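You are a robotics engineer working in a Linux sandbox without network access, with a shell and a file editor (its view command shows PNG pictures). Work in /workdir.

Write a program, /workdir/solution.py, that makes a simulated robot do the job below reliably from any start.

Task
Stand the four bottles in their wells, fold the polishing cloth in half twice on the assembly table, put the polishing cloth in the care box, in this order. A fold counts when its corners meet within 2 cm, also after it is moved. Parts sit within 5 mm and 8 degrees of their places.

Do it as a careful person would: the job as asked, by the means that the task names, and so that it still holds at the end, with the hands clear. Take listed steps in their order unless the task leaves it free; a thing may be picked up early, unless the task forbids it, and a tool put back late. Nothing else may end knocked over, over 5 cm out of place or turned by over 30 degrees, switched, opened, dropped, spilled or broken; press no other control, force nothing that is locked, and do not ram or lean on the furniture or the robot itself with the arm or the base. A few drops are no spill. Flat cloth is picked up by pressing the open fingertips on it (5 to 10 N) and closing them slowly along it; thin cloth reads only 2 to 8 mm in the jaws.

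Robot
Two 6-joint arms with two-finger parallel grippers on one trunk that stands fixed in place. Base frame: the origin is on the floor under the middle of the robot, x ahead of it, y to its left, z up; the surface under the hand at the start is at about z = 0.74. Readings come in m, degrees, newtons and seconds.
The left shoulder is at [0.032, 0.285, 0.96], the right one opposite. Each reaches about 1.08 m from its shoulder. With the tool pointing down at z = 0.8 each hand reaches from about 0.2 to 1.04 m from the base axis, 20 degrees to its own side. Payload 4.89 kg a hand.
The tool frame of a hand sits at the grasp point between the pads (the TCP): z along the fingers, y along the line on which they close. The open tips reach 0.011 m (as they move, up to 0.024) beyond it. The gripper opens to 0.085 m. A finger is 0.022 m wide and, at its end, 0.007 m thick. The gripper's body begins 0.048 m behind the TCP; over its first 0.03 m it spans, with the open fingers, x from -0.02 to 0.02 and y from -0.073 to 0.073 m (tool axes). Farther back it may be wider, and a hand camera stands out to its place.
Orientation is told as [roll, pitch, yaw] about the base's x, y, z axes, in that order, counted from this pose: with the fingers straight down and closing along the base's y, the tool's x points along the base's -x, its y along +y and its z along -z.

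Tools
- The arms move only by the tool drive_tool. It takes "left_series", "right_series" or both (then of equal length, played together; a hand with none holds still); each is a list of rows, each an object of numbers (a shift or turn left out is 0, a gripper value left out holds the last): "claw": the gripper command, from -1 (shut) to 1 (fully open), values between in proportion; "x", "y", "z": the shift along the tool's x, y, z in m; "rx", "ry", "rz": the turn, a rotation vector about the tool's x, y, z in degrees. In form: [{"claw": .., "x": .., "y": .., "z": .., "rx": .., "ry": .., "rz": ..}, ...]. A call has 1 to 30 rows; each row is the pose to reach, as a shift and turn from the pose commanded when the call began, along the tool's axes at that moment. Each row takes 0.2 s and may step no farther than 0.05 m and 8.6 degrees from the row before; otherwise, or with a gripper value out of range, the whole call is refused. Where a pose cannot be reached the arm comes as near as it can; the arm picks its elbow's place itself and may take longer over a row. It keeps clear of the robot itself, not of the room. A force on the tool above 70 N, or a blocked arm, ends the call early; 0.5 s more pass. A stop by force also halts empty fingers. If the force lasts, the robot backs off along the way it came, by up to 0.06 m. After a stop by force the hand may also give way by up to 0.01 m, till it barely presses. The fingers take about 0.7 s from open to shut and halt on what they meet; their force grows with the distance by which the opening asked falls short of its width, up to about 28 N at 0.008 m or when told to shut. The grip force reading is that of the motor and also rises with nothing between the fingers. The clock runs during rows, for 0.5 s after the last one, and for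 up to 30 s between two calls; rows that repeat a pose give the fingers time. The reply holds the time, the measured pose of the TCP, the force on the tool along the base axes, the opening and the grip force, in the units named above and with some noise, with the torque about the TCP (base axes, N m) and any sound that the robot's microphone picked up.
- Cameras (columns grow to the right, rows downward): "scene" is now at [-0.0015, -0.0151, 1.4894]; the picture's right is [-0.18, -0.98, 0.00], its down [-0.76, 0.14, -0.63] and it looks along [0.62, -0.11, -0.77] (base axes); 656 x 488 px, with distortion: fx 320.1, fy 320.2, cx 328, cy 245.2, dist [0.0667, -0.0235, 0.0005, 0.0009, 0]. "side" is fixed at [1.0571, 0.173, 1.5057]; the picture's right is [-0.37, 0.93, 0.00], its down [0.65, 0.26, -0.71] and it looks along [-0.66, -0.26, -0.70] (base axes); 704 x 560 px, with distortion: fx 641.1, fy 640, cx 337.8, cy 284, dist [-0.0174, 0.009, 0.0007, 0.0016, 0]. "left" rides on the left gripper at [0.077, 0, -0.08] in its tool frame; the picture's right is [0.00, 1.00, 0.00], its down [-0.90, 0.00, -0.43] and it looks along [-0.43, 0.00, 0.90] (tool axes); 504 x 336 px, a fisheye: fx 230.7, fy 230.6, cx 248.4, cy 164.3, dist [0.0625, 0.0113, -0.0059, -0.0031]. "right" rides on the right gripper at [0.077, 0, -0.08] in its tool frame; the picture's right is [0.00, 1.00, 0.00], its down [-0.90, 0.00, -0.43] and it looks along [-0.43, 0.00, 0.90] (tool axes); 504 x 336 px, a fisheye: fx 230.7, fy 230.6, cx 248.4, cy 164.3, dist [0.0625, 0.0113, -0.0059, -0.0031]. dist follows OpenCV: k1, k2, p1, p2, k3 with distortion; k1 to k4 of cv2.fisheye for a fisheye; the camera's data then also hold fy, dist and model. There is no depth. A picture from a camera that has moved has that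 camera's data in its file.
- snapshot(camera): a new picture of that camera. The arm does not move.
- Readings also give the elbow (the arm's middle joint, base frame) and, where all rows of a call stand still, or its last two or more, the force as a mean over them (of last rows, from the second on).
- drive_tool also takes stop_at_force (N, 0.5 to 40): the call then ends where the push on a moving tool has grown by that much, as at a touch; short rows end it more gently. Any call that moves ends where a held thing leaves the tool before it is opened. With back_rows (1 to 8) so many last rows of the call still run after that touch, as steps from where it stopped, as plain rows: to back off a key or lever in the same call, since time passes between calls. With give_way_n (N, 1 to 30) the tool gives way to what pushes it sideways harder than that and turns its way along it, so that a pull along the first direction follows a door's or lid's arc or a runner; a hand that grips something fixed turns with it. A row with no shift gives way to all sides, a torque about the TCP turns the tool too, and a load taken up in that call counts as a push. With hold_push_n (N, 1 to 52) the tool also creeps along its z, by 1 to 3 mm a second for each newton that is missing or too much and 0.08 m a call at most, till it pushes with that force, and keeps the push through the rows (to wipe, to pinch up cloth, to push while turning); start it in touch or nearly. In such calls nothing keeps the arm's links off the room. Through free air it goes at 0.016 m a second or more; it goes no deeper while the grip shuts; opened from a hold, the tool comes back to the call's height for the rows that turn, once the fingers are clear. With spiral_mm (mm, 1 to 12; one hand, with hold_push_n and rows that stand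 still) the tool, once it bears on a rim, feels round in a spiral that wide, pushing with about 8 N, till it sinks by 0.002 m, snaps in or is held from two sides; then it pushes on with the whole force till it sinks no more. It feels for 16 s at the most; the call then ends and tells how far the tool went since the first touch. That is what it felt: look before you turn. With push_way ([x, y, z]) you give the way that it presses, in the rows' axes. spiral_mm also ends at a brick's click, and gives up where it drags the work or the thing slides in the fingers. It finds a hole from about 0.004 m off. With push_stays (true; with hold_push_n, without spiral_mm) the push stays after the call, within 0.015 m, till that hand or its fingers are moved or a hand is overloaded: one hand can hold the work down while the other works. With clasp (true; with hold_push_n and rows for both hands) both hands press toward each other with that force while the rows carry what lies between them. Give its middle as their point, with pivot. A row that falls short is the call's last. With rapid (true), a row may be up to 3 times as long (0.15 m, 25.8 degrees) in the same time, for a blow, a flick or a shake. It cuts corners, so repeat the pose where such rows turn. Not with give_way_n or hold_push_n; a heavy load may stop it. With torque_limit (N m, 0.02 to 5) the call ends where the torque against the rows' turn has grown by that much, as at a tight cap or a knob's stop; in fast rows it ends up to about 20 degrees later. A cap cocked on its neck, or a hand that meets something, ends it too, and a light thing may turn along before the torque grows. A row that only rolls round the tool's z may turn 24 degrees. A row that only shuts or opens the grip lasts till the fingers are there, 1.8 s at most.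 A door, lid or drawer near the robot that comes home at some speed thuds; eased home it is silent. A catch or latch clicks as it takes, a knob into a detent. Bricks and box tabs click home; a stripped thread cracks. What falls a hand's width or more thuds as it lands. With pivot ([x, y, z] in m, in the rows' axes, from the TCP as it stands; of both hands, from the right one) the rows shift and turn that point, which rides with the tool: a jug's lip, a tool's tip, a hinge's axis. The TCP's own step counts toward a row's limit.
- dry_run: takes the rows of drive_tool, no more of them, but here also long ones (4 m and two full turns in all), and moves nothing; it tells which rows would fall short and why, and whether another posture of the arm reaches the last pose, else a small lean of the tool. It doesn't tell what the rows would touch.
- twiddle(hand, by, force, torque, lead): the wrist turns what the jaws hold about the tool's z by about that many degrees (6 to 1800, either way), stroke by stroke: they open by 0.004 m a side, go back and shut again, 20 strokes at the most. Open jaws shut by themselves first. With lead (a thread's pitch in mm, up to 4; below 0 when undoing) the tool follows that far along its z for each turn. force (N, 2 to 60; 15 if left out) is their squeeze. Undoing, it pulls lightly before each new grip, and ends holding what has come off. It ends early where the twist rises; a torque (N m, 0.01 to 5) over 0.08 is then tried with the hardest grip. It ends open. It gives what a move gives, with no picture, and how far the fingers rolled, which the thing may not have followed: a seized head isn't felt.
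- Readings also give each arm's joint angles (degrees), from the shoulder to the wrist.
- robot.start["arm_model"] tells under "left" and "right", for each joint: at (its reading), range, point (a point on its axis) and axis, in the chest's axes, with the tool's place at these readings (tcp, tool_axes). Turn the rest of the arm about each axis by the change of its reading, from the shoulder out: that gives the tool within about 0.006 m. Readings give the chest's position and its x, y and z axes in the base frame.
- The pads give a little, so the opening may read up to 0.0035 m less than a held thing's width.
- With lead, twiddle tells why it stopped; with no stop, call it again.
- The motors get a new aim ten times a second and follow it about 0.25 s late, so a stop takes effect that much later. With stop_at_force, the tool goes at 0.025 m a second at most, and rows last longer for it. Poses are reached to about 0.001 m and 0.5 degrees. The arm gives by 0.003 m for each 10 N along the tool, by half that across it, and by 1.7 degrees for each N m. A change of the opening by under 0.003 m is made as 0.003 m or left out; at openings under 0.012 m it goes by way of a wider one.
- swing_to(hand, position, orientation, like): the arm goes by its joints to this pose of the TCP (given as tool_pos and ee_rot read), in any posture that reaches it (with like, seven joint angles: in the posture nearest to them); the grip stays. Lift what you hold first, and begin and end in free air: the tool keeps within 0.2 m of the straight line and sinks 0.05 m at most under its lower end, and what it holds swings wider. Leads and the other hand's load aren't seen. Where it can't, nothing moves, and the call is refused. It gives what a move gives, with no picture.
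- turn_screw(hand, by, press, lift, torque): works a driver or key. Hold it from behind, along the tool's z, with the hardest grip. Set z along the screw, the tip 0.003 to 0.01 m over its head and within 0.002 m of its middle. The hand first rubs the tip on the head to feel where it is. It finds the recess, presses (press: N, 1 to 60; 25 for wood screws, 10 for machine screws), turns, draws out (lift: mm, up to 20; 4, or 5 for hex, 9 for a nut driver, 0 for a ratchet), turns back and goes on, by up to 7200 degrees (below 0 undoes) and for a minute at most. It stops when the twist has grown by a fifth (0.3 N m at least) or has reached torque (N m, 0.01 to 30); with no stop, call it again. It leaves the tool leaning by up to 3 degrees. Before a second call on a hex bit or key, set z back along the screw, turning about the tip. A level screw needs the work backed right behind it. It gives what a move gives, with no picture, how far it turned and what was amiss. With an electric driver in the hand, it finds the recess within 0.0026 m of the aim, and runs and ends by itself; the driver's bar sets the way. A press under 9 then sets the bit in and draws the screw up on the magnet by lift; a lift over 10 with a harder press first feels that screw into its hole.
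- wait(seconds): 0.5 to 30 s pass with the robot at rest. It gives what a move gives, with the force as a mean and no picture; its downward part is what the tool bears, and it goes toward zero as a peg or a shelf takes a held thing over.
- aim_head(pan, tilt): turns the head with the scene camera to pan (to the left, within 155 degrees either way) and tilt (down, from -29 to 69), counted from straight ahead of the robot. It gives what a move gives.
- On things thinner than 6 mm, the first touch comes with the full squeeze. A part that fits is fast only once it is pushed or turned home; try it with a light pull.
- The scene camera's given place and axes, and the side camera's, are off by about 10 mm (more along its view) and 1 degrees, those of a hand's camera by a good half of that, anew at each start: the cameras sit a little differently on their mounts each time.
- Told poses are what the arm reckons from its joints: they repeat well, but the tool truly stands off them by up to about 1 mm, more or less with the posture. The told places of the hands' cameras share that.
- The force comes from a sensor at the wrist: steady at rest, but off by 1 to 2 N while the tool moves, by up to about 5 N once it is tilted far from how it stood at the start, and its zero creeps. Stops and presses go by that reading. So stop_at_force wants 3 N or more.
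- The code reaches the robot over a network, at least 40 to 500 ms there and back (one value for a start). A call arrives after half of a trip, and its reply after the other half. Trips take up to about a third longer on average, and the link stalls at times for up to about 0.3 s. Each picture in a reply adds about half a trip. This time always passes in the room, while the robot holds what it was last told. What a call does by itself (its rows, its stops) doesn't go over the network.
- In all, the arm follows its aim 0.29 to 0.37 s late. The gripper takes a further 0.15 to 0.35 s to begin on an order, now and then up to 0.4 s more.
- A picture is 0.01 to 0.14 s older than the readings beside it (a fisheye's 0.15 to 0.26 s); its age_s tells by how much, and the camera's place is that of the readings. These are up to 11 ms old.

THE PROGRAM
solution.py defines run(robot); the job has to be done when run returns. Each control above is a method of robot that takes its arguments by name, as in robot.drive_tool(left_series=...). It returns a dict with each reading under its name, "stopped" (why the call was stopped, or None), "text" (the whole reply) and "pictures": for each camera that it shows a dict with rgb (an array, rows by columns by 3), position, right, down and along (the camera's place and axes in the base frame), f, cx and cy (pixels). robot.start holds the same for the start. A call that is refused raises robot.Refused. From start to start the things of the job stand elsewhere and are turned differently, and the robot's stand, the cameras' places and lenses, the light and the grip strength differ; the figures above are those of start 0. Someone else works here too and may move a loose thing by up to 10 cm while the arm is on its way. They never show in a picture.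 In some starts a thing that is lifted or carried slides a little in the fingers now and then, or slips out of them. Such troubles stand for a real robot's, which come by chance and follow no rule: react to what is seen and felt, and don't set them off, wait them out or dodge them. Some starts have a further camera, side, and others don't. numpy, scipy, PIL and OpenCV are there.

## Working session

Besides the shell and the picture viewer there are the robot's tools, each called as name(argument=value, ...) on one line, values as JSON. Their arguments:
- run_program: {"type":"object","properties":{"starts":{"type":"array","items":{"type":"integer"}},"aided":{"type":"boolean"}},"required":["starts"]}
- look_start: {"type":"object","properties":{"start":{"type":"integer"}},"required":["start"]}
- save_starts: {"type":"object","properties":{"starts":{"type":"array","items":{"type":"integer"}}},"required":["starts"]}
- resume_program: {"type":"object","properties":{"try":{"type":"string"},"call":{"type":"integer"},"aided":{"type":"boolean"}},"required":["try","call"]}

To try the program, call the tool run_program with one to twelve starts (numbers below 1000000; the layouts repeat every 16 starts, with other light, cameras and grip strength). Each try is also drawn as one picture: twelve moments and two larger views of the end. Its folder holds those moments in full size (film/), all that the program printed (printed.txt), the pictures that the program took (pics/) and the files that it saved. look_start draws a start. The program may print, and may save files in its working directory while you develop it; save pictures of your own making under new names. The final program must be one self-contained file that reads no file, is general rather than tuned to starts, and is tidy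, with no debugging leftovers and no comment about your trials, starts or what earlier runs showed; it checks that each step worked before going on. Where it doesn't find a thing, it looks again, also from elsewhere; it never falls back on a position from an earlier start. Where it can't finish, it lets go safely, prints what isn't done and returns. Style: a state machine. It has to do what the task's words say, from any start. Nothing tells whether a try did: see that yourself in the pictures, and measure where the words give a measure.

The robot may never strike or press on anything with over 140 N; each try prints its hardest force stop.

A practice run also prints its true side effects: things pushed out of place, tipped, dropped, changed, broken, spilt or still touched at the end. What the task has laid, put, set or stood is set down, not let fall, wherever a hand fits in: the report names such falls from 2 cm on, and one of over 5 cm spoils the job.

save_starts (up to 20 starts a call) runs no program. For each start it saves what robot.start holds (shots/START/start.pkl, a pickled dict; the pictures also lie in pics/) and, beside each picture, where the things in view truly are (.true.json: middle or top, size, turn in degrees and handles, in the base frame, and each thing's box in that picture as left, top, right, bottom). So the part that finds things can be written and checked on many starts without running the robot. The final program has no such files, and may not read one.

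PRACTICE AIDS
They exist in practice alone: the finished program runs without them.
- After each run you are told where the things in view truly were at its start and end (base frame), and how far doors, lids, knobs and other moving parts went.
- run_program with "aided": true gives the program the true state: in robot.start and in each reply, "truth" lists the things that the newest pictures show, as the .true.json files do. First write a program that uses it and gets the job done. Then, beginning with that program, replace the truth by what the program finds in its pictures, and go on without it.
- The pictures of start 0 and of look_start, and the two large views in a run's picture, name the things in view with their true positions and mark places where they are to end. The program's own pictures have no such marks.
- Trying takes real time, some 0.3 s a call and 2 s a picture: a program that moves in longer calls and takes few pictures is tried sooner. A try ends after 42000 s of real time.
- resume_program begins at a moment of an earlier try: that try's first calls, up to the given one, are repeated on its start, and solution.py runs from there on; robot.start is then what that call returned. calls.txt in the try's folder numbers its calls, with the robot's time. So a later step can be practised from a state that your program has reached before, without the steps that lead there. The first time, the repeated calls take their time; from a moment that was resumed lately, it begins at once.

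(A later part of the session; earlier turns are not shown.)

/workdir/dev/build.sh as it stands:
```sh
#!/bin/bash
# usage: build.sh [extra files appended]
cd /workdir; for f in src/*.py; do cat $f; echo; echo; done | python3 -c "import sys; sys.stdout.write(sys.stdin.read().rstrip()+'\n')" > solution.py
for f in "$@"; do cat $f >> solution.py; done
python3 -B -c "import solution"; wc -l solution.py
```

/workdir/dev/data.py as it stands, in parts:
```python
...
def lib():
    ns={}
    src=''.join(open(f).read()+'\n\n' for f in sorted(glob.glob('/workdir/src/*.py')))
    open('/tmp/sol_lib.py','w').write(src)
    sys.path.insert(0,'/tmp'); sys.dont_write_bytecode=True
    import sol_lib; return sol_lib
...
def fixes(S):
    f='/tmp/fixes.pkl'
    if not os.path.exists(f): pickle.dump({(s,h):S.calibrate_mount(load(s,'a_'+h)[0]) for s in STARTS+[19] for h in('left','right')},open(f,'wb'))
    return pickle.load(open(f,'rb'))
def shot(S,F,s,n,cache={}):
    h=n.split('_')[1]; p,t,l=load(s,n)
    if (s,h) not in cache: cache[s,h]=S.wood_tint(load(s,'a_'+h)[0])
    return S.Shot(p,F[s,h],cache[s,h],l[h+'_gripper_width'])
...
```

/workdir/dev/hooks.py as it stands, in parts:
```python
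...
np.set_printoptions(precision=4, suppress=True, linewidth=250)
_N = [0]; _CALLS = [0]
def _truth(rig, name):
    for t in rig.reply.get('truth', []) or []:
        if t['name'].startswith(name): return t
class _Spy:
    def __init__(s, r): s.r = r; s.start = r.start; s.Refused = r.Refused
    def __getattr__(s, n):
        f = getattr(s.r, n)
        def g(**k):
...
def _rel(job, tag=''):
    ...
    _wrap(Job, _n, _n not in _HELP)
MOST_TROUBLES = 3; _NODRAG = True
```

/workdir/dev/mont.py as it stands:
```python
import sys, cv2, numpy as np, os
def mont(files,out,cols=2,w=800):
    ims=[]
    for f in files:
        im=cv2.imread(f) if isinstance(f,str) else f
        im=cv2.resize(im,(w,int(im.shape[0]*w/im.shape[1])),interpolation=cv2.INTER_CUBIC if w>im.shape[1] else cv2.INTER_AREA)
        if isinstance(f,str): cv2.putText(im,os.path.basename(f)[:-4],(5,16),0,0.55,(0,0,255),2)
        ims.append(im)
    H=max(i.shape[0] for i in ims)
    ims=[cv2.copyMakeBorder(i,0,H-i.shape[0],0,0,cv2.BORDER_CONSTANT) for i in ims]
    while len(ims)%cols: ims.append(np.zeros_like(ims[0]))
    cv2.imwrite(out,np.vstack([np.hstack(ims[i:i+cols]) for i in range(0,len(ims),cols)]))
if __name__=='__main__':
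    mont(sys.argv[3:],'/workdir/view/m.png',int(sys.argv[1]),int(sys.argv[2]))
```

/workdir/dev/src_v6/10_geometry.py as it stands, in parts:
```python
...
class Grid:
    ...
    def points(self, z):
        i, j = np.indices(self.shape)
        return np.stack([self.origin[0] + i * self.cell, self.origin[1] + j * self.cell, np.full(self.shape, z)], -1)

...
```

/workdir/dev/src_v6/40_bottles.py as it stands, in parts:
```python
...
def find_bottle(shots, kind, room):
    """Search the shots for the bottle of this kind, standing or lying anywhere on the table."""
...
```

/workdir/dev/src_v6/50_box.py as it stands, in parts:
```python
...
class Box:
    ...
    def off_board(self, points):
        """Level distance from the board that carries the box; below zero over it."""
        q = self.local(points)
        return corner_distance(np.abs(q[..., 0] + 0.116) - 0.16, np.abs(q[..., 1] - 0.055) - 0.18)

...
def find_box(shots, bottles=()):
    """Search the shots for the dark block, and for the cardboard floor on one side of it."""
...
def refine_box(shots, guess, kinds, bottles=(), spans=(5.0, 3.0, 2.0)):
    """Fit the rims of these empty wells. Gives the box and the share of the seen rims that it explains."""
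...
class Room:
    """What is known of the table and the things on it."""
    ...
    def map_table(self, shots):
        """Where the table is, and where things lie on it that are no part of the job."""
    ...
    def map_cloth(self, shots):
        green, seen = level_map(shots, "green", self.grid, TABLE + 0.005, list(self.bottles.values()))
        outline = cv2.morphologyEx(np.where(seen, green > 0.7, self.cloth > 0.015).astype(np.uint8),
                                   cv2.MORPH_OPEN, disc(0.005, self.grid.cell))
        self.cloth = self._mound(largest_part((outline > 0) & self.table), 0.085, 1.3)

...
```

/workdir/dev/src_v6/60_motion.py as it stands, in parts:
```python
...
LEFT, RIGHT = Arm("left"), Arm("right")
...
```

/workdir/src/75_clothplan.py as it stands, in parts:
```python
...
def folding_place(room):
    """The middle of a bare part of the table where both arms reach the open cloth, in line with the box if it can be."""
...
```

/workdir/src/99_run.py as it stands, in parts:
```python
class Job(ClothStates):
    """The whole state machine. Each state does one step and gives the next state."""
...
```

```bash
cd /workdir; dev/build.sh; cat > dev/t_place.py <<'E'
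import sys,time; sys.path.insert(0,'/workdir/dev')
from data import *
S=lib(); F=fixes(S)
for s in range(16):
    shots=[shot(S,F,s,n) for n in('a_right','e_right','f_right','a_left')]
    R=S.Room(); b=S.refine_box(shots[:2],S.find_box(shots[:2]),S.KINDS)[0]
    R.box=R.board=b; R.map_table(shots); R.map_cloth(shots)
    for k in S.KINDS:
        x=S.find_bottle(shots[:3],k,R)
        if x: R.bottles[k.name]=x
    R.map_table(shots)
    p=S.folding_place(R)
    print(s,p.round(3),'gap %.3f'%(b.off_board(p)-.16),'reach %.3f'%np.linalg.norm((p+[.16,-.11,0]-S.RIGHT.base)[:2]), 'ymax %.2f'%R.grid.points(0.)[R.table][:,1].max())
E
timeout 550 python3 dev/t_place.py
```

```text
2315 solution.pyTraceback (most recent call last):
  File "/workdir/dev/t_place.py", line 5, in <module>
    shots=[shot(S,F,s,n) for n in('a_right','e_right','f_right','a_left')]
           ~~~~^^^^^^^^^
  File "/workdir/dev/data.py", line 22, in shot
    h=n.split('_')[1]; p,t,l=load(s,n)
                             ~~~~^^^^^
  File "/workdir/dev/data.py", line 12, in load
    def load(s,n): return pickle.load(open(f'/workdir/runs/013_start{s}/{n}.pkl','rb'))
                                      ~~~~^^^^^^^^^^^^^^^^^^^^^^^^^^^^^^^^^^^^^^^^^^^^
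FileNotFoundError: [Errno 2] No such file or directory: '/workdir/runs/013_start0/a_right.pkl'
```

```bash
cd /workdir; sed -i 's/for s in range(16):/for s in STARTS:/' dev/t_place.py; timeout 550 python3 dev/t_place.py
```

```text
17 [ 0.665 -0.02   0.   ] gap 0.071 reach 0.818 ymax 0.39
20 [0.605 0.18  0.   ] gap 0.071 reach 0.859 ymax 0.59
21 [ 0.555 -0.02   0.   ] gap 0.070 reach 0.716 ymax 0.39
22 [0.615 0.03  0.   ] gap 0.071 reach 0.792 ymax 0.45
23 [0.565 0.03  0.   ] gap 0.071 reach 0.747 ymax 0.44
26 [0.61 0.03 0.  ] gap 0.070 reach 0.787 ymax 0.44
27 [0.565 0.18  0.   ] gap 0.071 reach 0.826 ymax 0.59
28 [0.565 0.03  0.   ] gap 0.070 reach 0.747 ymax 0.44
29 [ 0.555 -0.02   0.   ] gap 0.071 reach 0.716 ymax 0.39
30 [0.565 0.18  0.   ] gap 0.071 reach 0.826 ymax 0.59
31 [0.615 0.08  0.   ] gap 0.070 reach 0.814 ymax 0.50
```

```bash
cd /workdir; python3 - <<'E'
s=open('dev/hooks.py').read()
s=s.replace("_N = [0]; _CALLS = [0]\n","""_N = [0]; _CALLS = [0]
import builtins
def print(*a, **k):
    k.pop('flush', None)
    with open('log.txt', 'a') as f: builtins.print(*a, file=f, **k)
    t = ' '.join(map(str, a))
    if not t.startswith((' ', '[')) or t.startswith('  ==') and ' box ' not in t and 'fold' in t: builtins.print(t.split('CLOTH')[0][:150])
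""")
s=s.replace("MOST_TROUBLES = 3; _NODRAG = True","_NODRAG = False")
s=s.replace("> 7000","> 9000")
open('dev/hooks.py','w').write(s)
open('dev/force_slide.py','w').write('''

_insp = Job.inspect_cloth; _fp = folding_place; _DONE = set(); _OFF = [np.zeros(3)]
def folding_place(room): return _fp(room) + _OFF[0]
def _insp2(self):
    r = _insp(self); o = self.room.box.origin
    if abs(o[0] - 0.686) < 0.02 and o[1] > -0.40 and o[1] < -0.31 and r.__name__ in ('second_fold', 'check_box') and r.__name__ not in _DONE:
        _DONE.add(r.__name__); _OFF[0] = np.array([0.02, 0.05, 0]) if self.folds == 1 else np.array([0.0, -0.02, 0]); print('forced slide'); _rel(self, 'fold before slide'); return self.slide_cloth
    if _DONE: _rel(self, 'fold after slide')
    return r
_insp2.__name__ = 'inspect_cloth'
Job.inspect_cloth = _insp2
''')
E
dev/build.sh dev/hooks.py dev/force_slide.py
```

```text
2416 solution.py
```

run_program(starts=[48,50,51,53,54,55,56,57,59,61,63,76], aided=true)

```text
start 48: the program ran to its end; ended at 336 s after 175 calls; force stops 0; side effects: none; picture: runs/072_start48/film.png
truly, at the start (base frame, m): sealer bottle middle [0.554, -0.173, 0.806], turned 78.0 degrees; cleaner bottle middle [0.687, -0.127, 0.814], turned -17.0 degrees; polish bottle middle [0.613, -0.171, 0.799], turned -77.0 degrees; filler bottle middle [0.471, -0.179, 0.793], turned 16.0 degrees; polishing cloth middle [0.538, 0.115, 0.765], its own corners [[0.608, 0.18, 0.744], [0.549, 0.093, 0.742], [0.456, 0.205, 0.744], [0.628, 0.05, 0.751]], 20% lying open; assembly table top [0.76, -0.14, 0.74], turned -90.0 degrees; care box top [0.534, -0.335, 0.756], turned -90.0 degrees; care box middle [0.57, -0.335, 0.774], turned -90.0 degrees; care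 kit board middle [0.57, -0.28, 0.746], turned -90.0 degrees; purple t-shirt middle [0.737, -0.708, 0.784], its own corners (two of the hem, then the upper outer ends) [[0.745, -0.802, 0.743], [0.719, -0.698, 0.742], [0.866, -0.789, 0.752], [0.678, -0.777, 0.741]], the middle of its top edge [0.769, -0.598, 0.745], 12% lying open
truly, at the end (base frame, m): sealer bottle middle [0.687, -0.251, 0.81], turned 117.0 degrees; cleaner bottle middle [0.687, -0.312, 0.818], turned -7.0 degrees; polish bottle middle [0.687, -0.37, 0.803], turned -87.0 degrees; filler bottle middle [0.687, -0.42, 0.797], turned 26.0 degrees; polishing cloth middle [0.528, -0.31, 0.768], its own corners [[0.458, -0.228, 0.78], [0.47, -0.225, 0.758], [0.472, -0.225, 0.764], [0.48, -0.225, 0.77]], 26% lying open; assembly table top [0.76, -0.14, 0.74], turned -90.0 degrees; care box top [0.534, -0.335, 0.756], turned -90.0 degrees; care box middle [0.57, -0.335, 0.774], turned -90.0 degrees; care kit board middle [0.57, -0.28, 0.746], turned -90.0 degrees
  == fold1 c2-c1 [0. 1. 6.] c3-c0 [ 2. 13. 18.] max 13 
forced slide
  == fold before slide c2-c1 [0. 1. 6.] c3-c0 [ 2. 13. 18.] max 13 
  == fold after slide c2-c1 [1. 2. 6.] c3-c0 [ 3. 13. 18.] max 13 
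  == fold1 c2-c1 [0. 2. 6.] c3-c0 [-5. 15. 26.] max 16 
second_fold: the fingers have not all the layers of the cloth's edge
  == fold after slide c2-c1 [0. 2. 6.] c3-c0 [-1.  9. 11.] max 9 
  == fold2 c0-c1 [ 3. -3. 20.] c3-c1 [ 6.  4. 12.] c2-c1 [1. 1. 6.] max 8 
forced slide
  == fold before slide c0-c1 [ 3. -3. 20.] c3-c1 [ 6.  4. 12.] c2-c1 [1. 1. 6.] max 8 
  == fold after slide c0-c1 [ 1. -5. 20.] c3-c1 [ 6.  4. 12.] c2-c1 [1. 2. 6.] max 10 
Done.

start 50: the program ran to its end; ended at 376 s after 167 calls; force stops 0; side effects: none; picture: runs/072_start50/film.png
truly, at the start (base frame, m): sealer bottle middle [0.532, -0.128, 0.806], turned 107.0 degrees; cleaner bottle middle [0.801, -0.075, 0.814], turned 165.0 degrees; polish bottle middle [0.609, -0.058, 0.799], turned -115.0 degrees; filler bottle middle [0.521, -0.061, 0.793], turned 83.0 degrees; polishing cloth middle [0.725, 0.173, 0.765], its own corners [[0.806, 0.222, 0.744], [0.731, 0.148, 0.742], [0.662, 0.277, 0.744], [0.8, 0.091, 0.751]], 21% lying open; assembly table top [0.86, -0.09, 0.74], turned -90.0 degrees; care box top [0.634, -0.285, 0.756], turned -90.0 degrees; care box middle [0.67, -0.285, 0.774], turned -90.0 degrees; care kit board middle [0.67, -0.23, 0.746], turned -90.0 degrees
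truly, at the end (base frame, m): sealer bottle middle [0.786, -0.202, 0.81], turned 110.0 degrees; cleaner bottle middle [0.787, -0.262, 0.818], turned 175.0 degrees; polish bottle middle [0.788, -0.319, 0.803], turned -124.0 degrees; filler bottle middle [0.788, -0.369, 0.797], turned 81.0 degrees; polishing cloth middle [0.626, -0.254, 0.769], its own corners [[0.557, -0.179, 0.791], [0.557, -0.175, 0.759], [0.559, -0.175, 0.765], [0.567, -0.175, 0.772]], 25% lying open; assembly table top [0.86, -0.09, 0.74], turned -90.0 degrees; care box top [0.635, -0.284, 0.756], turned -90.0 degrees; care box middle [0.671, -0.284, 0.774], turned -90.0 degrees; care kit board middle [0.67, -0.23, 0.746], turned -90.0 degrees
insert_bottle: the right hand fell short
  == fold1 c2-c1 [1. 1. 6.] c3-c0 [-5. 11.  9.] max 12 
  == fold2 c0-c1 [10. -5. 22.] c3-c1 [ 7.  2. 12.] c2-c1 [1. 1. 6.] max 11 
Done.

start 51: the program ran to its end; ended at 392 s after 188 calls; force stops 0; side effects: none; picture: runs/072_start51/film.png
truly, at the start (base frame, m): sealer bottle middle [0.524, -0.226, 0.806], turned -12.0 degrees; cleaner bottle middle [0.93, -0.192, 0.765], turned -91.0 degrees; polish bottle middle [0.69, -0.176, 0.799], turned 175.0 degrees; filler bottle middle [0.545, -0.106, 0.754], turned -176.0 degrees; polishing cloth middle [0.75, 0.028, 0.765], its own corners [[0.809, 0.103, 0.744], [0.765, 0.008, 0.742], [0.655, 0.104, 0.744], [0.849, -0.022, 0.751]], 21% lying open; assembly table top [0.86, -0.19, 0.74], turned -90.0 degrees; care box top [0.634, -0.385, 0.756], turned -90.0 degrees; care box middle [0.67, -0.385, 0.774], turned -90.0 degrees; care kit board middle [0.67, -0.33, 0.746], turned -90.0 degrees
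truly, at the end (base frame, m): sealer bottle middle [0.786, -0.301, 0.81], turned -1.0 degrees; cleaner bottle middle [0.787, -0.361, 0.818], turned -161.0 degrees; polish bottle middle [0.787, -0.42, 0.803], turned 135.0 degrees; filler bottle middle [0.787, -0.469, 0.797], turned -150.0 degrees; polishing cloth middle [0.63, -0.361, 0.769], its own corners [[0.564, -0.275, 0.778], [0.573, -0.275, 0.759], [0.578, -0.275, 0.766], [0.58, -0.275, 0.771]], 26% lying open; assembly table top [0.86, -0.19, 0.74], turned -90.0 degrees; care box top [0.634, -0.384, 0.756], turned -90.0 degrees; care kit board middle [0.67, -0.33, 0.746], turned -90.0 degrees; care box middle [0.67, -0.384, 0.774], turned -90.0 degrees
  == fold1 c2-c1 [1. 2. 8.] c3-c0 [-2. 11.  8.] max 11 
  == fold2 c0-c1 [ 6. -1. 20.] c3-c1 [ 7.  4. 12.] c2-c1 [0. 3. 6.] max 8 
Done.

start 53: the program ran to its end; ended at 247 s after 147 calls; force stops 0; side effects: none; picture: runs/072_start53/film.png
truly, at the start (base frame, m): sealer bottle middle [0.434, -0.258, 0.806], turned 2.0 degrees; cleaner bottle middle [0.578, -0.313, 0.814], turned 144.0 degrees; polish bottle middle [0.372, -0.281, 0.799], turned -151.0 degrees; filler bottle middle [0.444, -0.324, 0.793], turned 63.0 degrees; polishing cloth middle [0.466, -0.031, 0.765], its own corners [[0.543, 0.027, 0.744], [0.476, -0.054, 0.742], [0.394, 0.066, 0.744], [0.55, -0.104, 0.751]], 20% lying open; assembly table top [0.66, -0.29, 0.74], turned -90.0 degrees; care box top [0.434, -0.485, 0.756], turned -90.0 degrees; care box middle [0.47, -0.485, 0.774], turned -90.0 degrees; care kit board middle [0.47, -0.43, 0.746], turned -90.0 degrees; purple t-shirt middle [0.637, -0.858, 0.784], its own corners (two of the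 hem, then the upper outer ends) [[0.645, -0.952, 0.743], [0.619, -0.848, 0.742], [0.766, -0.939, 0.752], [0.578, -0.927, 0.741]], the middle of its top edge [0.669, -0.748, 0.745], 12% lying open
truly, at the end (base frame, m): sealer bottle middle [0.586, -0.401, 0.81], turned 32.0 degrees; cleaner bottle middle [0.586, -0.461, 0.818], turned 164.0 degrees; polish bottle middle [0.585, -0.52, 0.803], turned -150.0 degrees; filler bottle middle [0.585, -0.57, 0.797], turned 94.0 degrees; polishing cloth middle [0.429, -0.46, 0.769], its own corners [[0.359, -0.381, 0.778], [0.373, -0.375, 0.759], [0.371, -0.375, 0.764], [0.372, -0.375, 0.77]], 26% lying open; assembly table top [0.66, -0.29, 0.74], turned -90.0 degrees; care box top [0.434, -0.484, 0.756], turned -90.0 degrees; care box middle [0.47, -0.484, 0.774], turned -90.0 degrees; care kit board middle [0.47, -0.43, 0.746], turned -90.0 degrees
  == fold1 c2-c1 [-1. -1.  6.] c3-c0 [-4. 11. 14.] max 12 
  == fold2 c0-c1 [ 6. -7. 21.] c3-c1 [ 3.  0. 11.] c2-c1 [-2. -1.  6.] max 10 
Done.

start 54: the program ran to its end; ended at 301 s after 158 calls; force stops 0; side effects: none; picture: runs/072_start54/film.png
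truly, at the start (base frame, m): sealer bottle middle [0.38, -0.12, 0.761], turned 11.0 degrees; cleaner bottle middle [0.663, -0.269, 0.814], turned 14.0 degrees; polish bottle middle [0.582, -0.275, 0.799], turned -95.0 degrees; filler bottle middle [0.533, -0.206, 0.793], turned 47.0 degrees; polishing cloth middle [0.564, -0.041, 0.765], its own corners [[0.606, 0.045, 0.744], [0.583, -0.058, 0.742], [0.455, 0.013, 0.743], [0.671, -0.068, 0.751]], 21% lying open; assembly table top [0.76, -0.24, 0.74], turned -90.0 degrees; care box top [0.534, -0.435, 0.756], turned -90.0 degrees; care kit board middle [0.57, -0.38, 0.746], turned -90.0 degrees; care box middle [0.57, -0.435, 0.774], turned -90.0 degrees
truly, at the end (base frame, m): sealer bottle middle [0.687, -0.353, 0.81], turned -14.0 degrees; cleaner bottle middle [0.687, -0.412, 0.818], turned 34.0 degrees; polish bottle middle [0.687, -0.472, 0.803], turned -94.0 degrees; filler bottle middle [0.687, -0.521, 0.797], turned 57.0 degrees; polishing cloth middle [0.525, -0.406, 0.769], its own corners [[0.449, -0.335, 0.778], [0.471, -0.325, 0.759], [0.447, -0.326, 0.762], [0.456, -0.325, 0.77]], 27% lying open; assembly table top [0.76, -0.24, 0.74], turned -90.0 degrees; care box top [0.534, -0.435, 0.756], turned -90.0 degrees; care kit board middle [0.57, -0.38, 0.746], turned -90.0 degrees; care box middle [0.57, -0.435, 0.774], turned -90.0 degrees
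  == fold1 c2-c1 [-12.  -2.   1.] c3-c0 [-5.  8. 14.] max 12 
  == fold2 c0-c1 [ -8. -19.  28.] c3-c1 [-10. -10.   9.] c2-c1 [-14.  -2.   0.] max 21 
Done.

start 55: the program ran to its end; ended at 299 s after 160 calls; force stops 0; side effects: none; picture: runs/072_start55/film.png
truly, at the start (base frame, m): sealer bottle middle [0.451, -0.116, 0.761], turned -1.0 degrees; cleaner bottle middle [0.661, -0.225, 0.814], turned -149.0 degrees; polish bottle middle [0.589, -0.226, 0.799], turned -54.0 degrees; filler bottle middle [0.432, -0.234, 0.793], turned 35.0 degrees; polishing cloth middle [0.572, -0.025, 0.764], its own corners [[0.618, 0.059, 0.744], [0.591, -0.042, 0.742], [0.462, 0.035, 0.743], [0.678, -0.058, 0.752]], 22% lying open; assembly table top [0.71, -0.24, 0.74], turned -90.0 degrees; care box top [0.484, -0.435, 0.756], turned -90.0 degrees; care box middle [0.52, -0.435, 0.774], turned -90.0 degrees; care kit board middle [0.52, -0.38, 0.746], turned -90.0 degrees; purple t-shirt middle [0.687, -0.808, 0.784], its own corners (two of the hem, then the upper outer ends) [[0.695, -0.902, 0.743], [0.669, -0.798, 0.742], [0.816, -0.889, 0.752], [0.628, -0.877, 0.741]], the middle of its top edge [0.719, -0.698, 0.745], 12% lying open
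truly, at the end (base frame, m): sealer bottle middle [0.637, -0.352, 0.81], turned -11.0 degrees; cleaner bottle middle [0.637, -0.412, 0.818], turned -130.0 degrees; polish bottle middle [0.636, -0.471, 0.803], turned -55.0 degrees; filler bottle middle [0.637, -0.52, 0.797], turned 45.0 degrees; polishing cloth middle [0.477, -0.415, 0.769], its own corners [[0.409, -0.333, 0.779], [0.41, -0.331, 0.759], [0.422, -0.325, 0.765], [0.417, -0.33, 0.773]], 27% lying open; assembly table top [0.71, -0.24, 0.74], turned -90.0 degrees; care box top [0.484, -0.435, 0.756], turned -90.0 degrees; care box middle [0.52, -0.435, 0.774], turned -90.0 degrees; care kit board middle [0.52, -0.38, 0.746], turned -90.0 degrees
  == fold1 c2-c1 [16.  2. 18.] c3-c0 [-6. 15.  9.] max 16 
  == fold2 c0-c1 [12. -4. 20.] c3-c1 [ 7. -5. 13.] c2-c1 [10.  7. 10.] max 13 
Done.

start 56: the program ran to its end; ended at 284 s after 148 calls; force stops 0; side effects: none; picture: runs/072_start56/film.png
truly, at the start (base frame, m): sealer bottle middle [0.524, -0.221, 0.806], turned -132.0 degrees; cleaner bottle middle [0.693, -0.215, 0.814], turned -55.0 degrees; polish bottle middle [0.613, -0.273, 0.799], turned -37.0 degrees; filler bottle middle [0.438, -0.213, 0.793], turned -34.0 degrees; polishing cloth middle [0.567, -0.041, 0.765], its own corners [[0.618, 0.04, 0.744], [0.584, -0.06, 0.742], [0.465, 0.023, 0.744], [0.671, -0.08, 0.751]], 21% lying open; assembly table top [0.76, -0.24, 0.74], turned -90.0 degrees; care box top [0.534, -0.435, 0.756], turned -90.0 degrees; care box middle [0.57, -0.435, 0.774], turned -90.0 degrees; care kit board middle [0.57, -0.38, 0.746], turned -90.0 degrees; purple t-shirt middle [0.737, -0.808, 0.784], its own corners (two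 of the hem, then the upper outer ends) [[0.745, -0.902, 0.743], [0.719, -0.798, 0.742], [0.866, -0.889, 0.752], [0.678, -0.877, 0.741]], the middle of its top edge [0.769, -0.698, 0.745], 12% lying open
truly, at the end (base frame, m): sealer bottle middle [0.686, -0.352, 0.81], turned -122.0 degrees; cleaner bottle middle [0.685, -0.412, 0.818], turned -35.0 degrees; polish bottle middle [0.686, -0.469, 0.803], turned -38.0 degrees; filler bottle middle [0.685, -0.519, 0.797], turned -25.0 degrees; polishing cloth middle [0.529, -0.411, 0.769], its own corners [[0.459, -0.327, 0.777], [0.476, -0.325, 0.759], [0.477, -0.325, 0.765], [0.479, -0.325, 0.771]], 27% lying open; assembly table top [0.76, -0.24, 0.74], turned -90.0 degrees; care box top [0.534, -0.435, 0.756], turned -90.0 degrees; care kit board middle [0.57, -0.38, 0.746], turned -90.0 degrees; care box middle [0.57, -0.435, 0.774], turned -90.0 degrees
  == fold1 c2-c1 [0. 0. 6.] c3-c0 [ 0. 12. 15.] max 12 
  == fold2 c0-c1 [ 2. -7. 20.] c3-c1 [ 1.  0. 12.] c2-c1 [-1. -1.  6.] max 7 
Done.

start 57: the program ran to its end; ended at 263 s after 160 calls; force stops 0; side effects: none; picture: runs/072_start57/film.png
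truly, at the start (base frame, m): sealer bottle middle [0.487, -0.223, 0.806], turned -108.0 degrees; cleaner bottle middle [0.642, -0.2, 0.814], turned -90.0 degrees; polish bottle middle [0.57, -0.208, 0.799], turned -80.0 degrees; filler bottle middle [0.383, -0.109, 0.754], turned 0.0 degrees; polishing cloth middle [0.514, 0.013, 0.765], its own corners [[0.541, 0.105, 0.744], [0.536, 0.0, 0.742], [0.398, 0.048, 0.744], [0.625, 0.004, 0.751]], 21% lying open; assembly table top [0.71, -0.19, 0.74], turned -90.0 degrees; care box top [0.484, -0.385, 0.756], turned -90.0 degrees; care box middle [0.52, -0.385, 0.774], turned -90.0 degrees; care kit board middle [0.52, -0.33, 0.746], turned -90.0 degrees
truly, at the end (base frame, m): sealer bottle middle [0.637, -0.3, 0.81], turned -99.0 degrees; cleaner bottle middle [0.638, -0.36, 0.818], turned -80.0 degrees; polish bottle middle [0.637, -0.419, 0.803], turned -89.0 degrees; filler bottle middle [0.636, -0.469, 0.797], turned -73.0 degrees; polishing cloth middle [0.479, -0.36, 0.768], its own corners [[0.412, -0.278, 0.78], [0.415, -0.277, 0.759], [0.419, -0.275, 0.765], [0.42, -0.275, 0.771]], 27% lying open; assembly table top [0.71, -0.19, 0.74], turned -90.0 degrees; care box top [0.484, -0.384, 0.756], turned -90.0 degrees; care box middle [0.52, -0.384, 0.774], turned -90.0 degrees; care kit board middle [0.52, -0.33, 0.746], turned -90.0 degrees
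  == fold1 c2-c1 [1. 3. 7.] c3-c0 [-4.  9. 10.] max 10 
  == fold2 c0-c1 [ 8.  1. 23.] c3-c1 [ 5.  7. 11.] c2-c1 [0. 3. 6.] max 9 
Done.

start 59: the program ran to its end; ended at 245 s after 160 calls; force stops 0; side effects: care cloth is still touched; picture: runs/072_start59/film.png
truly, at the start (base frame, m): sealer bottle middle [0.676, -0.107, 0.806], turned 94.0 degrees; cleaner bottle middle [0.567, 0.052, 0.765], turned 178.0 degrees; polish bottle middle [0.401, 0.009, 0.757], turned 0.0 degrees; filler bottle middle [0.563, -0.137, 0.793], turned 61.0 degrees; polishing cloth middle [0.539, 0.174, 0.765], its own corners [[0.616, 0.23, 0.744], [0.548, 0.15, 0.742], [0.468, 0.272, 0.744], [0.622, 0.099, 0.751]], 21% lying open; assembly table top [0.71, -0.09, 0.74], turned -90.0 degrees; care box top [0.484, -0.285, 0.756], turned -90.0 degrees; care box middle [0.52, -0.285, 0.774], turned -90.0 degrees; care kit board middle [0.52, -0.23, 0.746], turned -90.0 degrees; purple t-shirt middle [0.687, -0.658, 0.784], its own corners (two of the hem, then the upper outer ends) [[0.695, -0.752, 0.743], [0.669, -0.648, 0.742], [0.816, -0.739, 0.752], [0.628, -0.727, 0.741]], the middle of its top edge [0.719, -0.548, 0.745], 12% lying open
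truly, at the end (base frame, m): sealer bottle middle [0.636, -0.201, 0.81], turned 104.0 degrees; cleaner bottle middle [0.637, -0.261, 0.818], turned 104.0 degrees; polish bottle middle [0.637, -0.319, 0.803], turned -146.0 degrees; filler bottle middle [0.636, -0.369, 0.797], turned 71.0 degrees; polishing cloth middle [0.5, 0.187, 0.748], its own corners [[0.42, 0.02, 0.743], [0.425, 0.342, 0.743], [0.436, 0.34, 0.777], [0.426, 0.035, 0.777]], 52% lying open; assembly table top [0.71, -0.09, 0.74], turned -90.0 degrees; care box top [0.484, -0.285, 0.756], turned -90.0 degrees; care kit board middle [0.52, -0.23, 0.746], turned -90.0 degrees; blue tile middle [0.425, 0.28, 0.444], turned -177.0 degrees; blue tile middle [0.425, 0.2, 0.444], turned -93.0 degrees; tile kit board middle [0.53, 0.01, 0.429], turned -90.0 degrees; care box middle [0.52, -0.285, 0.774], turned -90.0 degrees
  == fold0 c2-c1 [37.  3. 41.] c3-c0 [38. 17. 32.] max 42 
first_fold: the left hand fell short
recover: row 15 steps farther than a row can; nothing moved
recover: row 15 steps farther than a row can; nothing moved
recover: row 15 steps farther than a row can; nothing moved
recover: row 15 steps farther than a row can; nothing moved
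recover: row 15 steps farther than a row can; nothing moved
recover: row 15 steps farther than a row can; nothing moved
recover: row 15 steps farther than a row can; nothing moved
recover: row 15 steps farther than a row can; nothing moved
recover: row 15 steps farther than a row can; nothing moved
finish: row 15 steps farther than a row can; nothing moved
finish: row 15 steps farther than a row can; nothing moved
finish: row 15 steps farther than a row can; nothing moved
Not done: the cloth is not folded twice; the cloth is not in the care box

start 61: the program ran to its end; ended at 905 s after 515 calls; force stops 0; side effects: none; picture: runs/072_start61/film.png
truly, at the start (base frame, m): sealer bottle middle [0.4, -0.296, 0.806], turned 2.0 degrees; cleaner bottle middle [0.661, -0.161, 0.765], turned -3.0 degrees; polish bottle middle [0.492, -0.302, 0.799], turned 136.0 degrees; filler bottle middle [0.313, -0.322, 0.793], turned -9.0 degrees; polishing cloth middle [0.465, -0.036, 0.765], its own corners [[0.541, 0.023, 0.744], [0.475, -0.059, 0.742], [0.391, 0.06, 0.744], [0.55, -0.108, 0.751]], 20% lying open; assembly table top [0.66, -0.29, 0.74], turned -90.0 degrees; care box top [0.434, -0.485, 0.756], turned -90.0 degrees; care box middle [0.47, -0.485, 0.774], turned -90.0 degrees; care kit board middle [0.47, -0.43, 0.746], turned -90.0 degrees
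truly, at the end (base frame, m): sealer bottle middle [0.587, -0.402, 0.81], turned 32.0 degrees; cleaner bottle middle [0.587, -0.462, 0.818], turned -99.0 degrees; polish bottle middle [0.588, -0.522, 0.803], turned 106.0 degrees; filler bottle middle [0.587, -0.57, 0.797], turned 22.0 degrees; polishing cloth middle [0.432, -0.462, 0.769], its own corners [[0.364, -0.376, 0.759], [0.367, -0.382, 0.778], [0.373, -0.376, 0.774], [0.371, -0.376, 0.765]], 27% lying open; assembly table top [0.66, -0.29, 0.74], turned -90.0 degrees; care box top [0.435, -0.485, 0.756], turned -90.0 degrees; care box middle [0.471, -0.485, 0.774], turned -90.0 degrees; care kit board middle [0.47, -0.43, 0.746], turned -90.0 degrees
  == fold1 c3-c2 [7. 5. 9.] c0-c1 [-4. 14.  6.] max 15 
  == fold2 c1-c2 [ 1. -3. 26.] c0-c2 [ 1. -1. 16.] c3-c2 [7. 6. 9.] max 11 
drag_cloth: the cloth has left the fingers
drag_cloth: the right hand fell short
find_cloth: the right hand fell short
drag_cloth: the right hand fell short
find_cloth: the right hand fell short
  == fold1 c3-c0 [ 2. -1. 14.] c2-c1 [-1.  6.  8.] max 6 
  == fold2 c1-c0 [  1. -17.  18.] c2-c0 [ 6.  1. 14.] c3-c0 [ 0. -1.  6.] max 19 
Done.

start 63: the program ran to its end; ended at 393 s after 230 calls; force stops 0; side effects: none; picture: runs/072_start63/film.png
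truly, at the start (base frame, m): sealer bottle middle [0.593, -0.069, 0.761], turned -179.0 degrees; cleaner bottle middle [0.702, -0.196, 0.814], turned 83.0 degrees; polish bottle middle [0.519, -0.084, 0.757], turned 180.0 degrees; filler bottle middle [0.464, -0.177, 0.793], turned -70.0 degrees; polishing cloth middle [0.622, 0.039, 0.765], its own corners [[0.706, 0.086, 0.744], [0.629, 0.014, 0.742], [0.563, 0.144, 0.744], [0.696, -0.045, 0.751]], 21% lying open; assembly table top [0.76, -0.19, 0.74], turned -90.0 degrees; care box top [0.534, -0.385, 0.756], turned -90.0 degrees; care kit board middle [0.57, -0.33, 0.746], turned -90.0 degrees; care box middle [0.57, -0.385, 0.774], turned -90.0 degrees
truly, at the end (base frame, m): sealer bottle middle [0.686, -0.302, 0.81], turned 109.0 degrees; cleaner bottle middle [0.686, -0.363, 0.818], turned 93.0 degrees; polish bottle middle [0.687, -0.42, 0.803], turned 154.0 degrees; filler bottle middle [0.686, -0.47, 0.797], turned 21.0 degrees; polishing cloth middle [0.538, -0.358, 0.769], its own corners [[0.476, -0.276, 0.782], [0.476, -0.275, 0.759], [0.48, -0.276, 0.765], [0.487, -0.275, 0.771]], 26% lying open; assembly table top [0.76, -0.19, 0.74], turned -90.0 degrees; care box top [0.534, -0.385, 0.756], turned -90.0 degrees; care box middle [0.57, -0.385, 0.774], turned -90.0 degrees; care kit board middle [0.57, -0.33, 0.746], turned -90.0 degrees
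insert_bottle: stopped in row 6 (right hand): the held thing left the tool; the commanded pose is now the measured one
insert_bottle: stopped in row 12 (right hand): the held thing left the tool; the commanded pose is now the measured one
  == fold1 c2-c1 [1. 3. 6.] c3-c0 [-5. 13. 14.] max 14 
forced slide
  == fold before slide c2-c1 [1. 3. 6.] c3-c0 [-5. 13. 14.] max 14 
  == fold after slide c2-c1 [1. 4. 6.] c3-c0 [-5. 13. 14.] max 14 
  == fold2 c0-c1 [14.  2. 23.] c3-c1 [ 7.  5. 12.] c2-c1 [2. 4. 5.] max 14 
forced slide
  == fold before slide c0-c1 [14.  2. 23.] c3-c1 [ 7.  5. 12.] c2-c1 [2. 4. 5.] max 14 
  == fold after slide c0-c1 [11. -1. 23.] c3-c1 [ 6.  4. 12.] c2-c1 [1. 3. 5.] max 11 
Done.

start 76: the program ran to its end; ended at 388 s after 201 calls; force stops 0; side effects: none; picture: runs/072_start76/film.png
truly, at the start (base frame, m): sealer bottle middle [0.409, -0.124, 0.761], turned -167.0 degrees; cleaner bottle middle [0.4, -0.264, 0.814], turned 177.0 degrees; polish bottle middle [0.585, -0.231, 0.799], turned 86.0 degrees; filler bottle middle [0.378, -0.157, 0.754], turned 15.0 degrees; polishing cloth middle [0.534, -0.053, 0.764], its own corners [[0.563, 0.038, 0.745], [0.555, -0.068, 0.742], [0.414, -0.011, 0.743], [0.644, -0.068, 0.751]], 22% lying open; assembly table top [0.71, -0.24, 0.74], turned -90.0 degrees; care box top [0.484, -0.435, 0.756], turned -90.0 degrees; care box middle [0.52, -0.435, 0.774], turned -90.0 degrees; care kit board middle [0.52, -0.38, 0.746], turned -90.0 degrees; purple t-shirt middle [0.687, -0.808, 0.784], its own corners (two of the hem, then the upper outer ends) [[0.695, -0.902, 0.743], [0.669, -0.798, 0.742], [0.816, -0.889, 0.752], [0.628, -0.877, 0.741]], the middle of its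 top edge [0.719, -0.698, 0.745], 12% lying open
truly, at the end (base frame, m): sealer bottle middle [0.637, -0.352, 0.81], turned 107.0 degrees; cleaner bottle middle [0.636, -0.412, 0.818], turned -163.0 degrees; polish bottle middle [0.637, -0.47, 0.803], turned 86.0 degrees; filler bottle middle [0.637, -0.52, 0.797], turned -123.0 degrees; polishing cloth middle [0.475, -0.405, 0.769], its own corners [[0.402, -0.329, 0.778], [0.399, -0.333, 0.759], [0.399, -0.326, 0.765], [0.409, -0.325, 0.772]], 26% lying open; assembly table top [0.71, -0.24, 0.74], turned -90.0 degrees; care box top [0.484, -0.435, 0.756], turned -90.0 degrees; care box middle [0.52, -0.435, 0.774], turned -90.0 degrees; care kit board middle [0.52, -0.38, 0.746], turned -90.0 degrees
  == fold1 c2-c1 [-4.  2.  6.] c3-c0 [-8. 11.  9.] max 14 
  == fold2 c0-c1 [ 9. -9. 21.] c3-c1 [ 5. -4. 12.] c2-c1 [-4.  3.  6.] max 18 
Done.
```

```bash
cd /workdir; echo "--- 59"; awk '/inspect_cloth/{f=1} f' runs/072_start59/log.txt | cut -c1-260 | head -32; echo "--- 50"; grep -B8 -A14 "fell short" runs/072_start50/log.txt | cut -c1-260 | head -40
```

```text
--- 59
[  698 real, t 185.7, call 107, pic 33] inspect_cloth 
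    seen None area 0.0176 CLOTH (616 230 4) (548 150 2) (468 272 4) (623 100 10) open 0.21 top 0.820
[  710 real, t 189.6, call 110, pic 35] spread_cloth 
    pinch call 117 pic 37 l(471 256 24)F(-2.1 0.3 10.1)w3.6 r(605 112 24)F(-1.4 -2.0 7.5)w3.3 CLOTH (617 230 3) (548 150 2) (468 275 7) (624 101 11) open 0.19 top 0.820
    carry call 118 pic 37 l(325 276 350)F(0.3 0.2 0.0)w3.6 r(325 82 351)F(0.6 0.1 -0.2)w2.7 CLOTH (265 42 74) (243 283 87) (325 295 333) (325 62 338) open 0.17 top 1.113
      play {'stop_at_force': 3} l(325 307 351)F(0.2 -0.6 -0.4)w3.6 r(325 51 351)F(-0.5 1.3 -0.7)w2.7 stopped in row 9 (left hand): the force on the tool changed by as much
    carry call 120 pic 37 l(681 308 31)F(0.2 -0.8 -0.1)w3.6 r(679 52 31)F(0.1 0.2 0.0)w2.7 CLOTH (411 19 3) (409 342 3) (681 327 14) (680 33 18) open 0.83 top 0.793
    release call 122 pic 37  CLOTH (410 19 3) (408 342 3) (722 344 3) (719 28 3) open 1.00 top 0.748
[  911 real, t 211.7, call 122, pic 37] inspect_cloth 
    seen ('(412 22) (719 28) (725 346) (408 342)', array([307., 318., 317., 319.])) area 0.0979 CLOTH (410 19 3) (408 342 3) (722 344 3) (719 28 3) open 1.00 top 0.748
[  922 real, t 214.3, call 125, pic 39] first_fold 
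    pinch call 131 pic 41 l(711 300 26)F(-1.5 0.1 13.0)w5.1 r(707 74 26)F(-0.8 1.7 10.4)w5.7 CLOTH (420 20 3) (425 342 3) (720 339 17) (713 37 9) open 0.94 top 0.764
    carry call 132 pic 41 l(569 301 139)F(1.2 0.4 -0.3)w4.8 r(565 73 140)F(0.4 0.6 -0.8)w4.5 CLOTH (420 20 3) (425 342 3) (579 343 133) (581 37 125) open 0.56 top 0.877
      play {} l(453 303 49)F(1.3 0.5 -0.3)w4.5 r(437 73 44)F(1.2 1.5 -0.4)w4.5 the left hand fell short
    carry call 135 pic 43 l(453 303 49)F(1.3 0.5 -0.3)w4.5 r(437 73 44)F(1.2 1.5 -0.4)w4.5 CLOTH (420 20 3) (425 342 3) (462 345 44) (458 37 35) open 0.50 top 0.787
  == fold0 c2-c1 [37.  3. 41.] c3-c0 [38. 17. 32.] max 42 CLOTH (420 20 3) (425 342 3) (462 345 44) (458 37 35) open 0.50 top 0.787
first_fold: the left hand fell short
[ 1054 real, t 228.2, call 135, pic 43] recover 
[ 1054 real, t 228.2, call 135, pic 43] free_hands 
[ 1068 real, t 229.3, call 136, pic 43] put_cloth_down 
recover: row 15 steps farther than a row can; nothing moved
[ 1087 real, t 230.9, call 138, pic 43] recover 
[ 1087 real, t 230.9, call 138, pic 43] free_hands 
recover: row 15 steps farther than a row can; nothing moved
[ 1097 real, t 232.2, call 140, pic 43] recover 
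[ 1097 real, t 232.2, call 140, pic 43] free_hands 
recover: row 15 steps farther than a row can; nothing moved
[ 1107 real, t 233.4, call 142, pic 43] recover 
[ 1107 real, t 233.4, call 142, pic 43] free_hands 
recover: row 15 steps farther than a row can; nothing moved
[ 1117 real, t 234.7, call 144, pic 43] recover 
[ 1117 real, t 234.7, call 144, pic 43] free_hands 
--- 50
     m0.94
[  216 real, t  56.6, call 26, pic 10] choose_bottle cleaner
    sealer slant 0 merit 0.041 w 0.063 [ 0.5314 -0.1292  0.821 ] [ 0.  0. 75.]
[  217 real, t  56.6, call 26, pic 10] take_bottle sealer
      play {'stop_at_force': 5} r(532 -129 81)F(0.4 -0.1 0.4)w63.7 
    hold pic 12 found-planned [-1.2  0.   0. ] 0.0 deg m0.42  w 0.0380 ('err', array([-1.4, -0.6, 35. ]), 6, 0.3)
[  275 real, t  73.3, call 33, pic 12] insert_bottle sealer
    hold pic 13 found-planned [9.8 0.  0.9] 0.2 deg m0.60 ADOPTED w 0.0363 ('err', array([ -2.2, -10.6,  34.9]), 9, 0.2)
      play {} r(789 -197 151)F(-1.8 -7.5 50.1)w35.7 the right hand fell short
insert_bottle: the right hand fell short
[  319 real, t  83.3, call 37, pic 14] recover 
[  319 real, t  83.3, call 37, pic 14] free_hands 
[  325 real, t  84.8, call 38, pic 14] put_bottle_back sealer
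      play {} r(787 -195 164)F(0.1 0.3 -1.2)w24.8 the right hand fell short
      play {'stop_at_force': 4} r(788 -195 158)F(-0.1 -0.3 1.3)w24.8 stopped in row 4 (right hand): the force on the tool changed by as muc
[  350 real, t  92.3, call 42, pic 14] survey 
   box [ 0.7857 -0.2852  0.    ] 0.5 | cleaner [ 0.7864 -0.267   0.8189] t0 m0.91 | sealer [ 0.7856 -0.212   0.8338] t19 m0.94 | polish [ 0.6085 -0.0593  0.7979] t0 m0.74 | filler [ 0.5202 -0.0623  0.7904] t0 m0.86
[  384 real, t 101.8, call 48, pic 17] choose_bottle sealer
    sealer slant 0 merit 0.040 w 0.063 [ 0.7856 -0.2174  0.8494] [ -0.  19. -90.]
[  384 real, t 101.8, call 48, pic 17] take_bottle sealer
      play {'stop_at_force': 5} r(786 -217 110)F(-0.1 -0.1 0.6)w63.3 
    hold pic 19 found-planned [ 0.6 -0.   3.4] 0.9 deg m0.66  w 0.0405 ('err', array([ 0.5, -0.9,  3.7]), 20, 19.2)
[  450 real, t 124.8, call 55, pic 19] insert_bottle sealer
    hold pic 20 found-planned [ 5.8 -0.   2.4] 1.5 deg m0.93  w 0.0405 ('err', array([ 0. , -0.5,  3.7]), 0, 0.1)
      play {'stop_at_force': 5} r(787 -203 91)F(-0.2 0.0 1.5)w40.5 stopped in row 9 (right hand): the force on the tool changed by as muc
[  520 real, t 143.3, call 63, pic 21] check_well 
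     m0.72
[  522 real, t 143.3, call 64, pic 22] choose_bottle sealer
```

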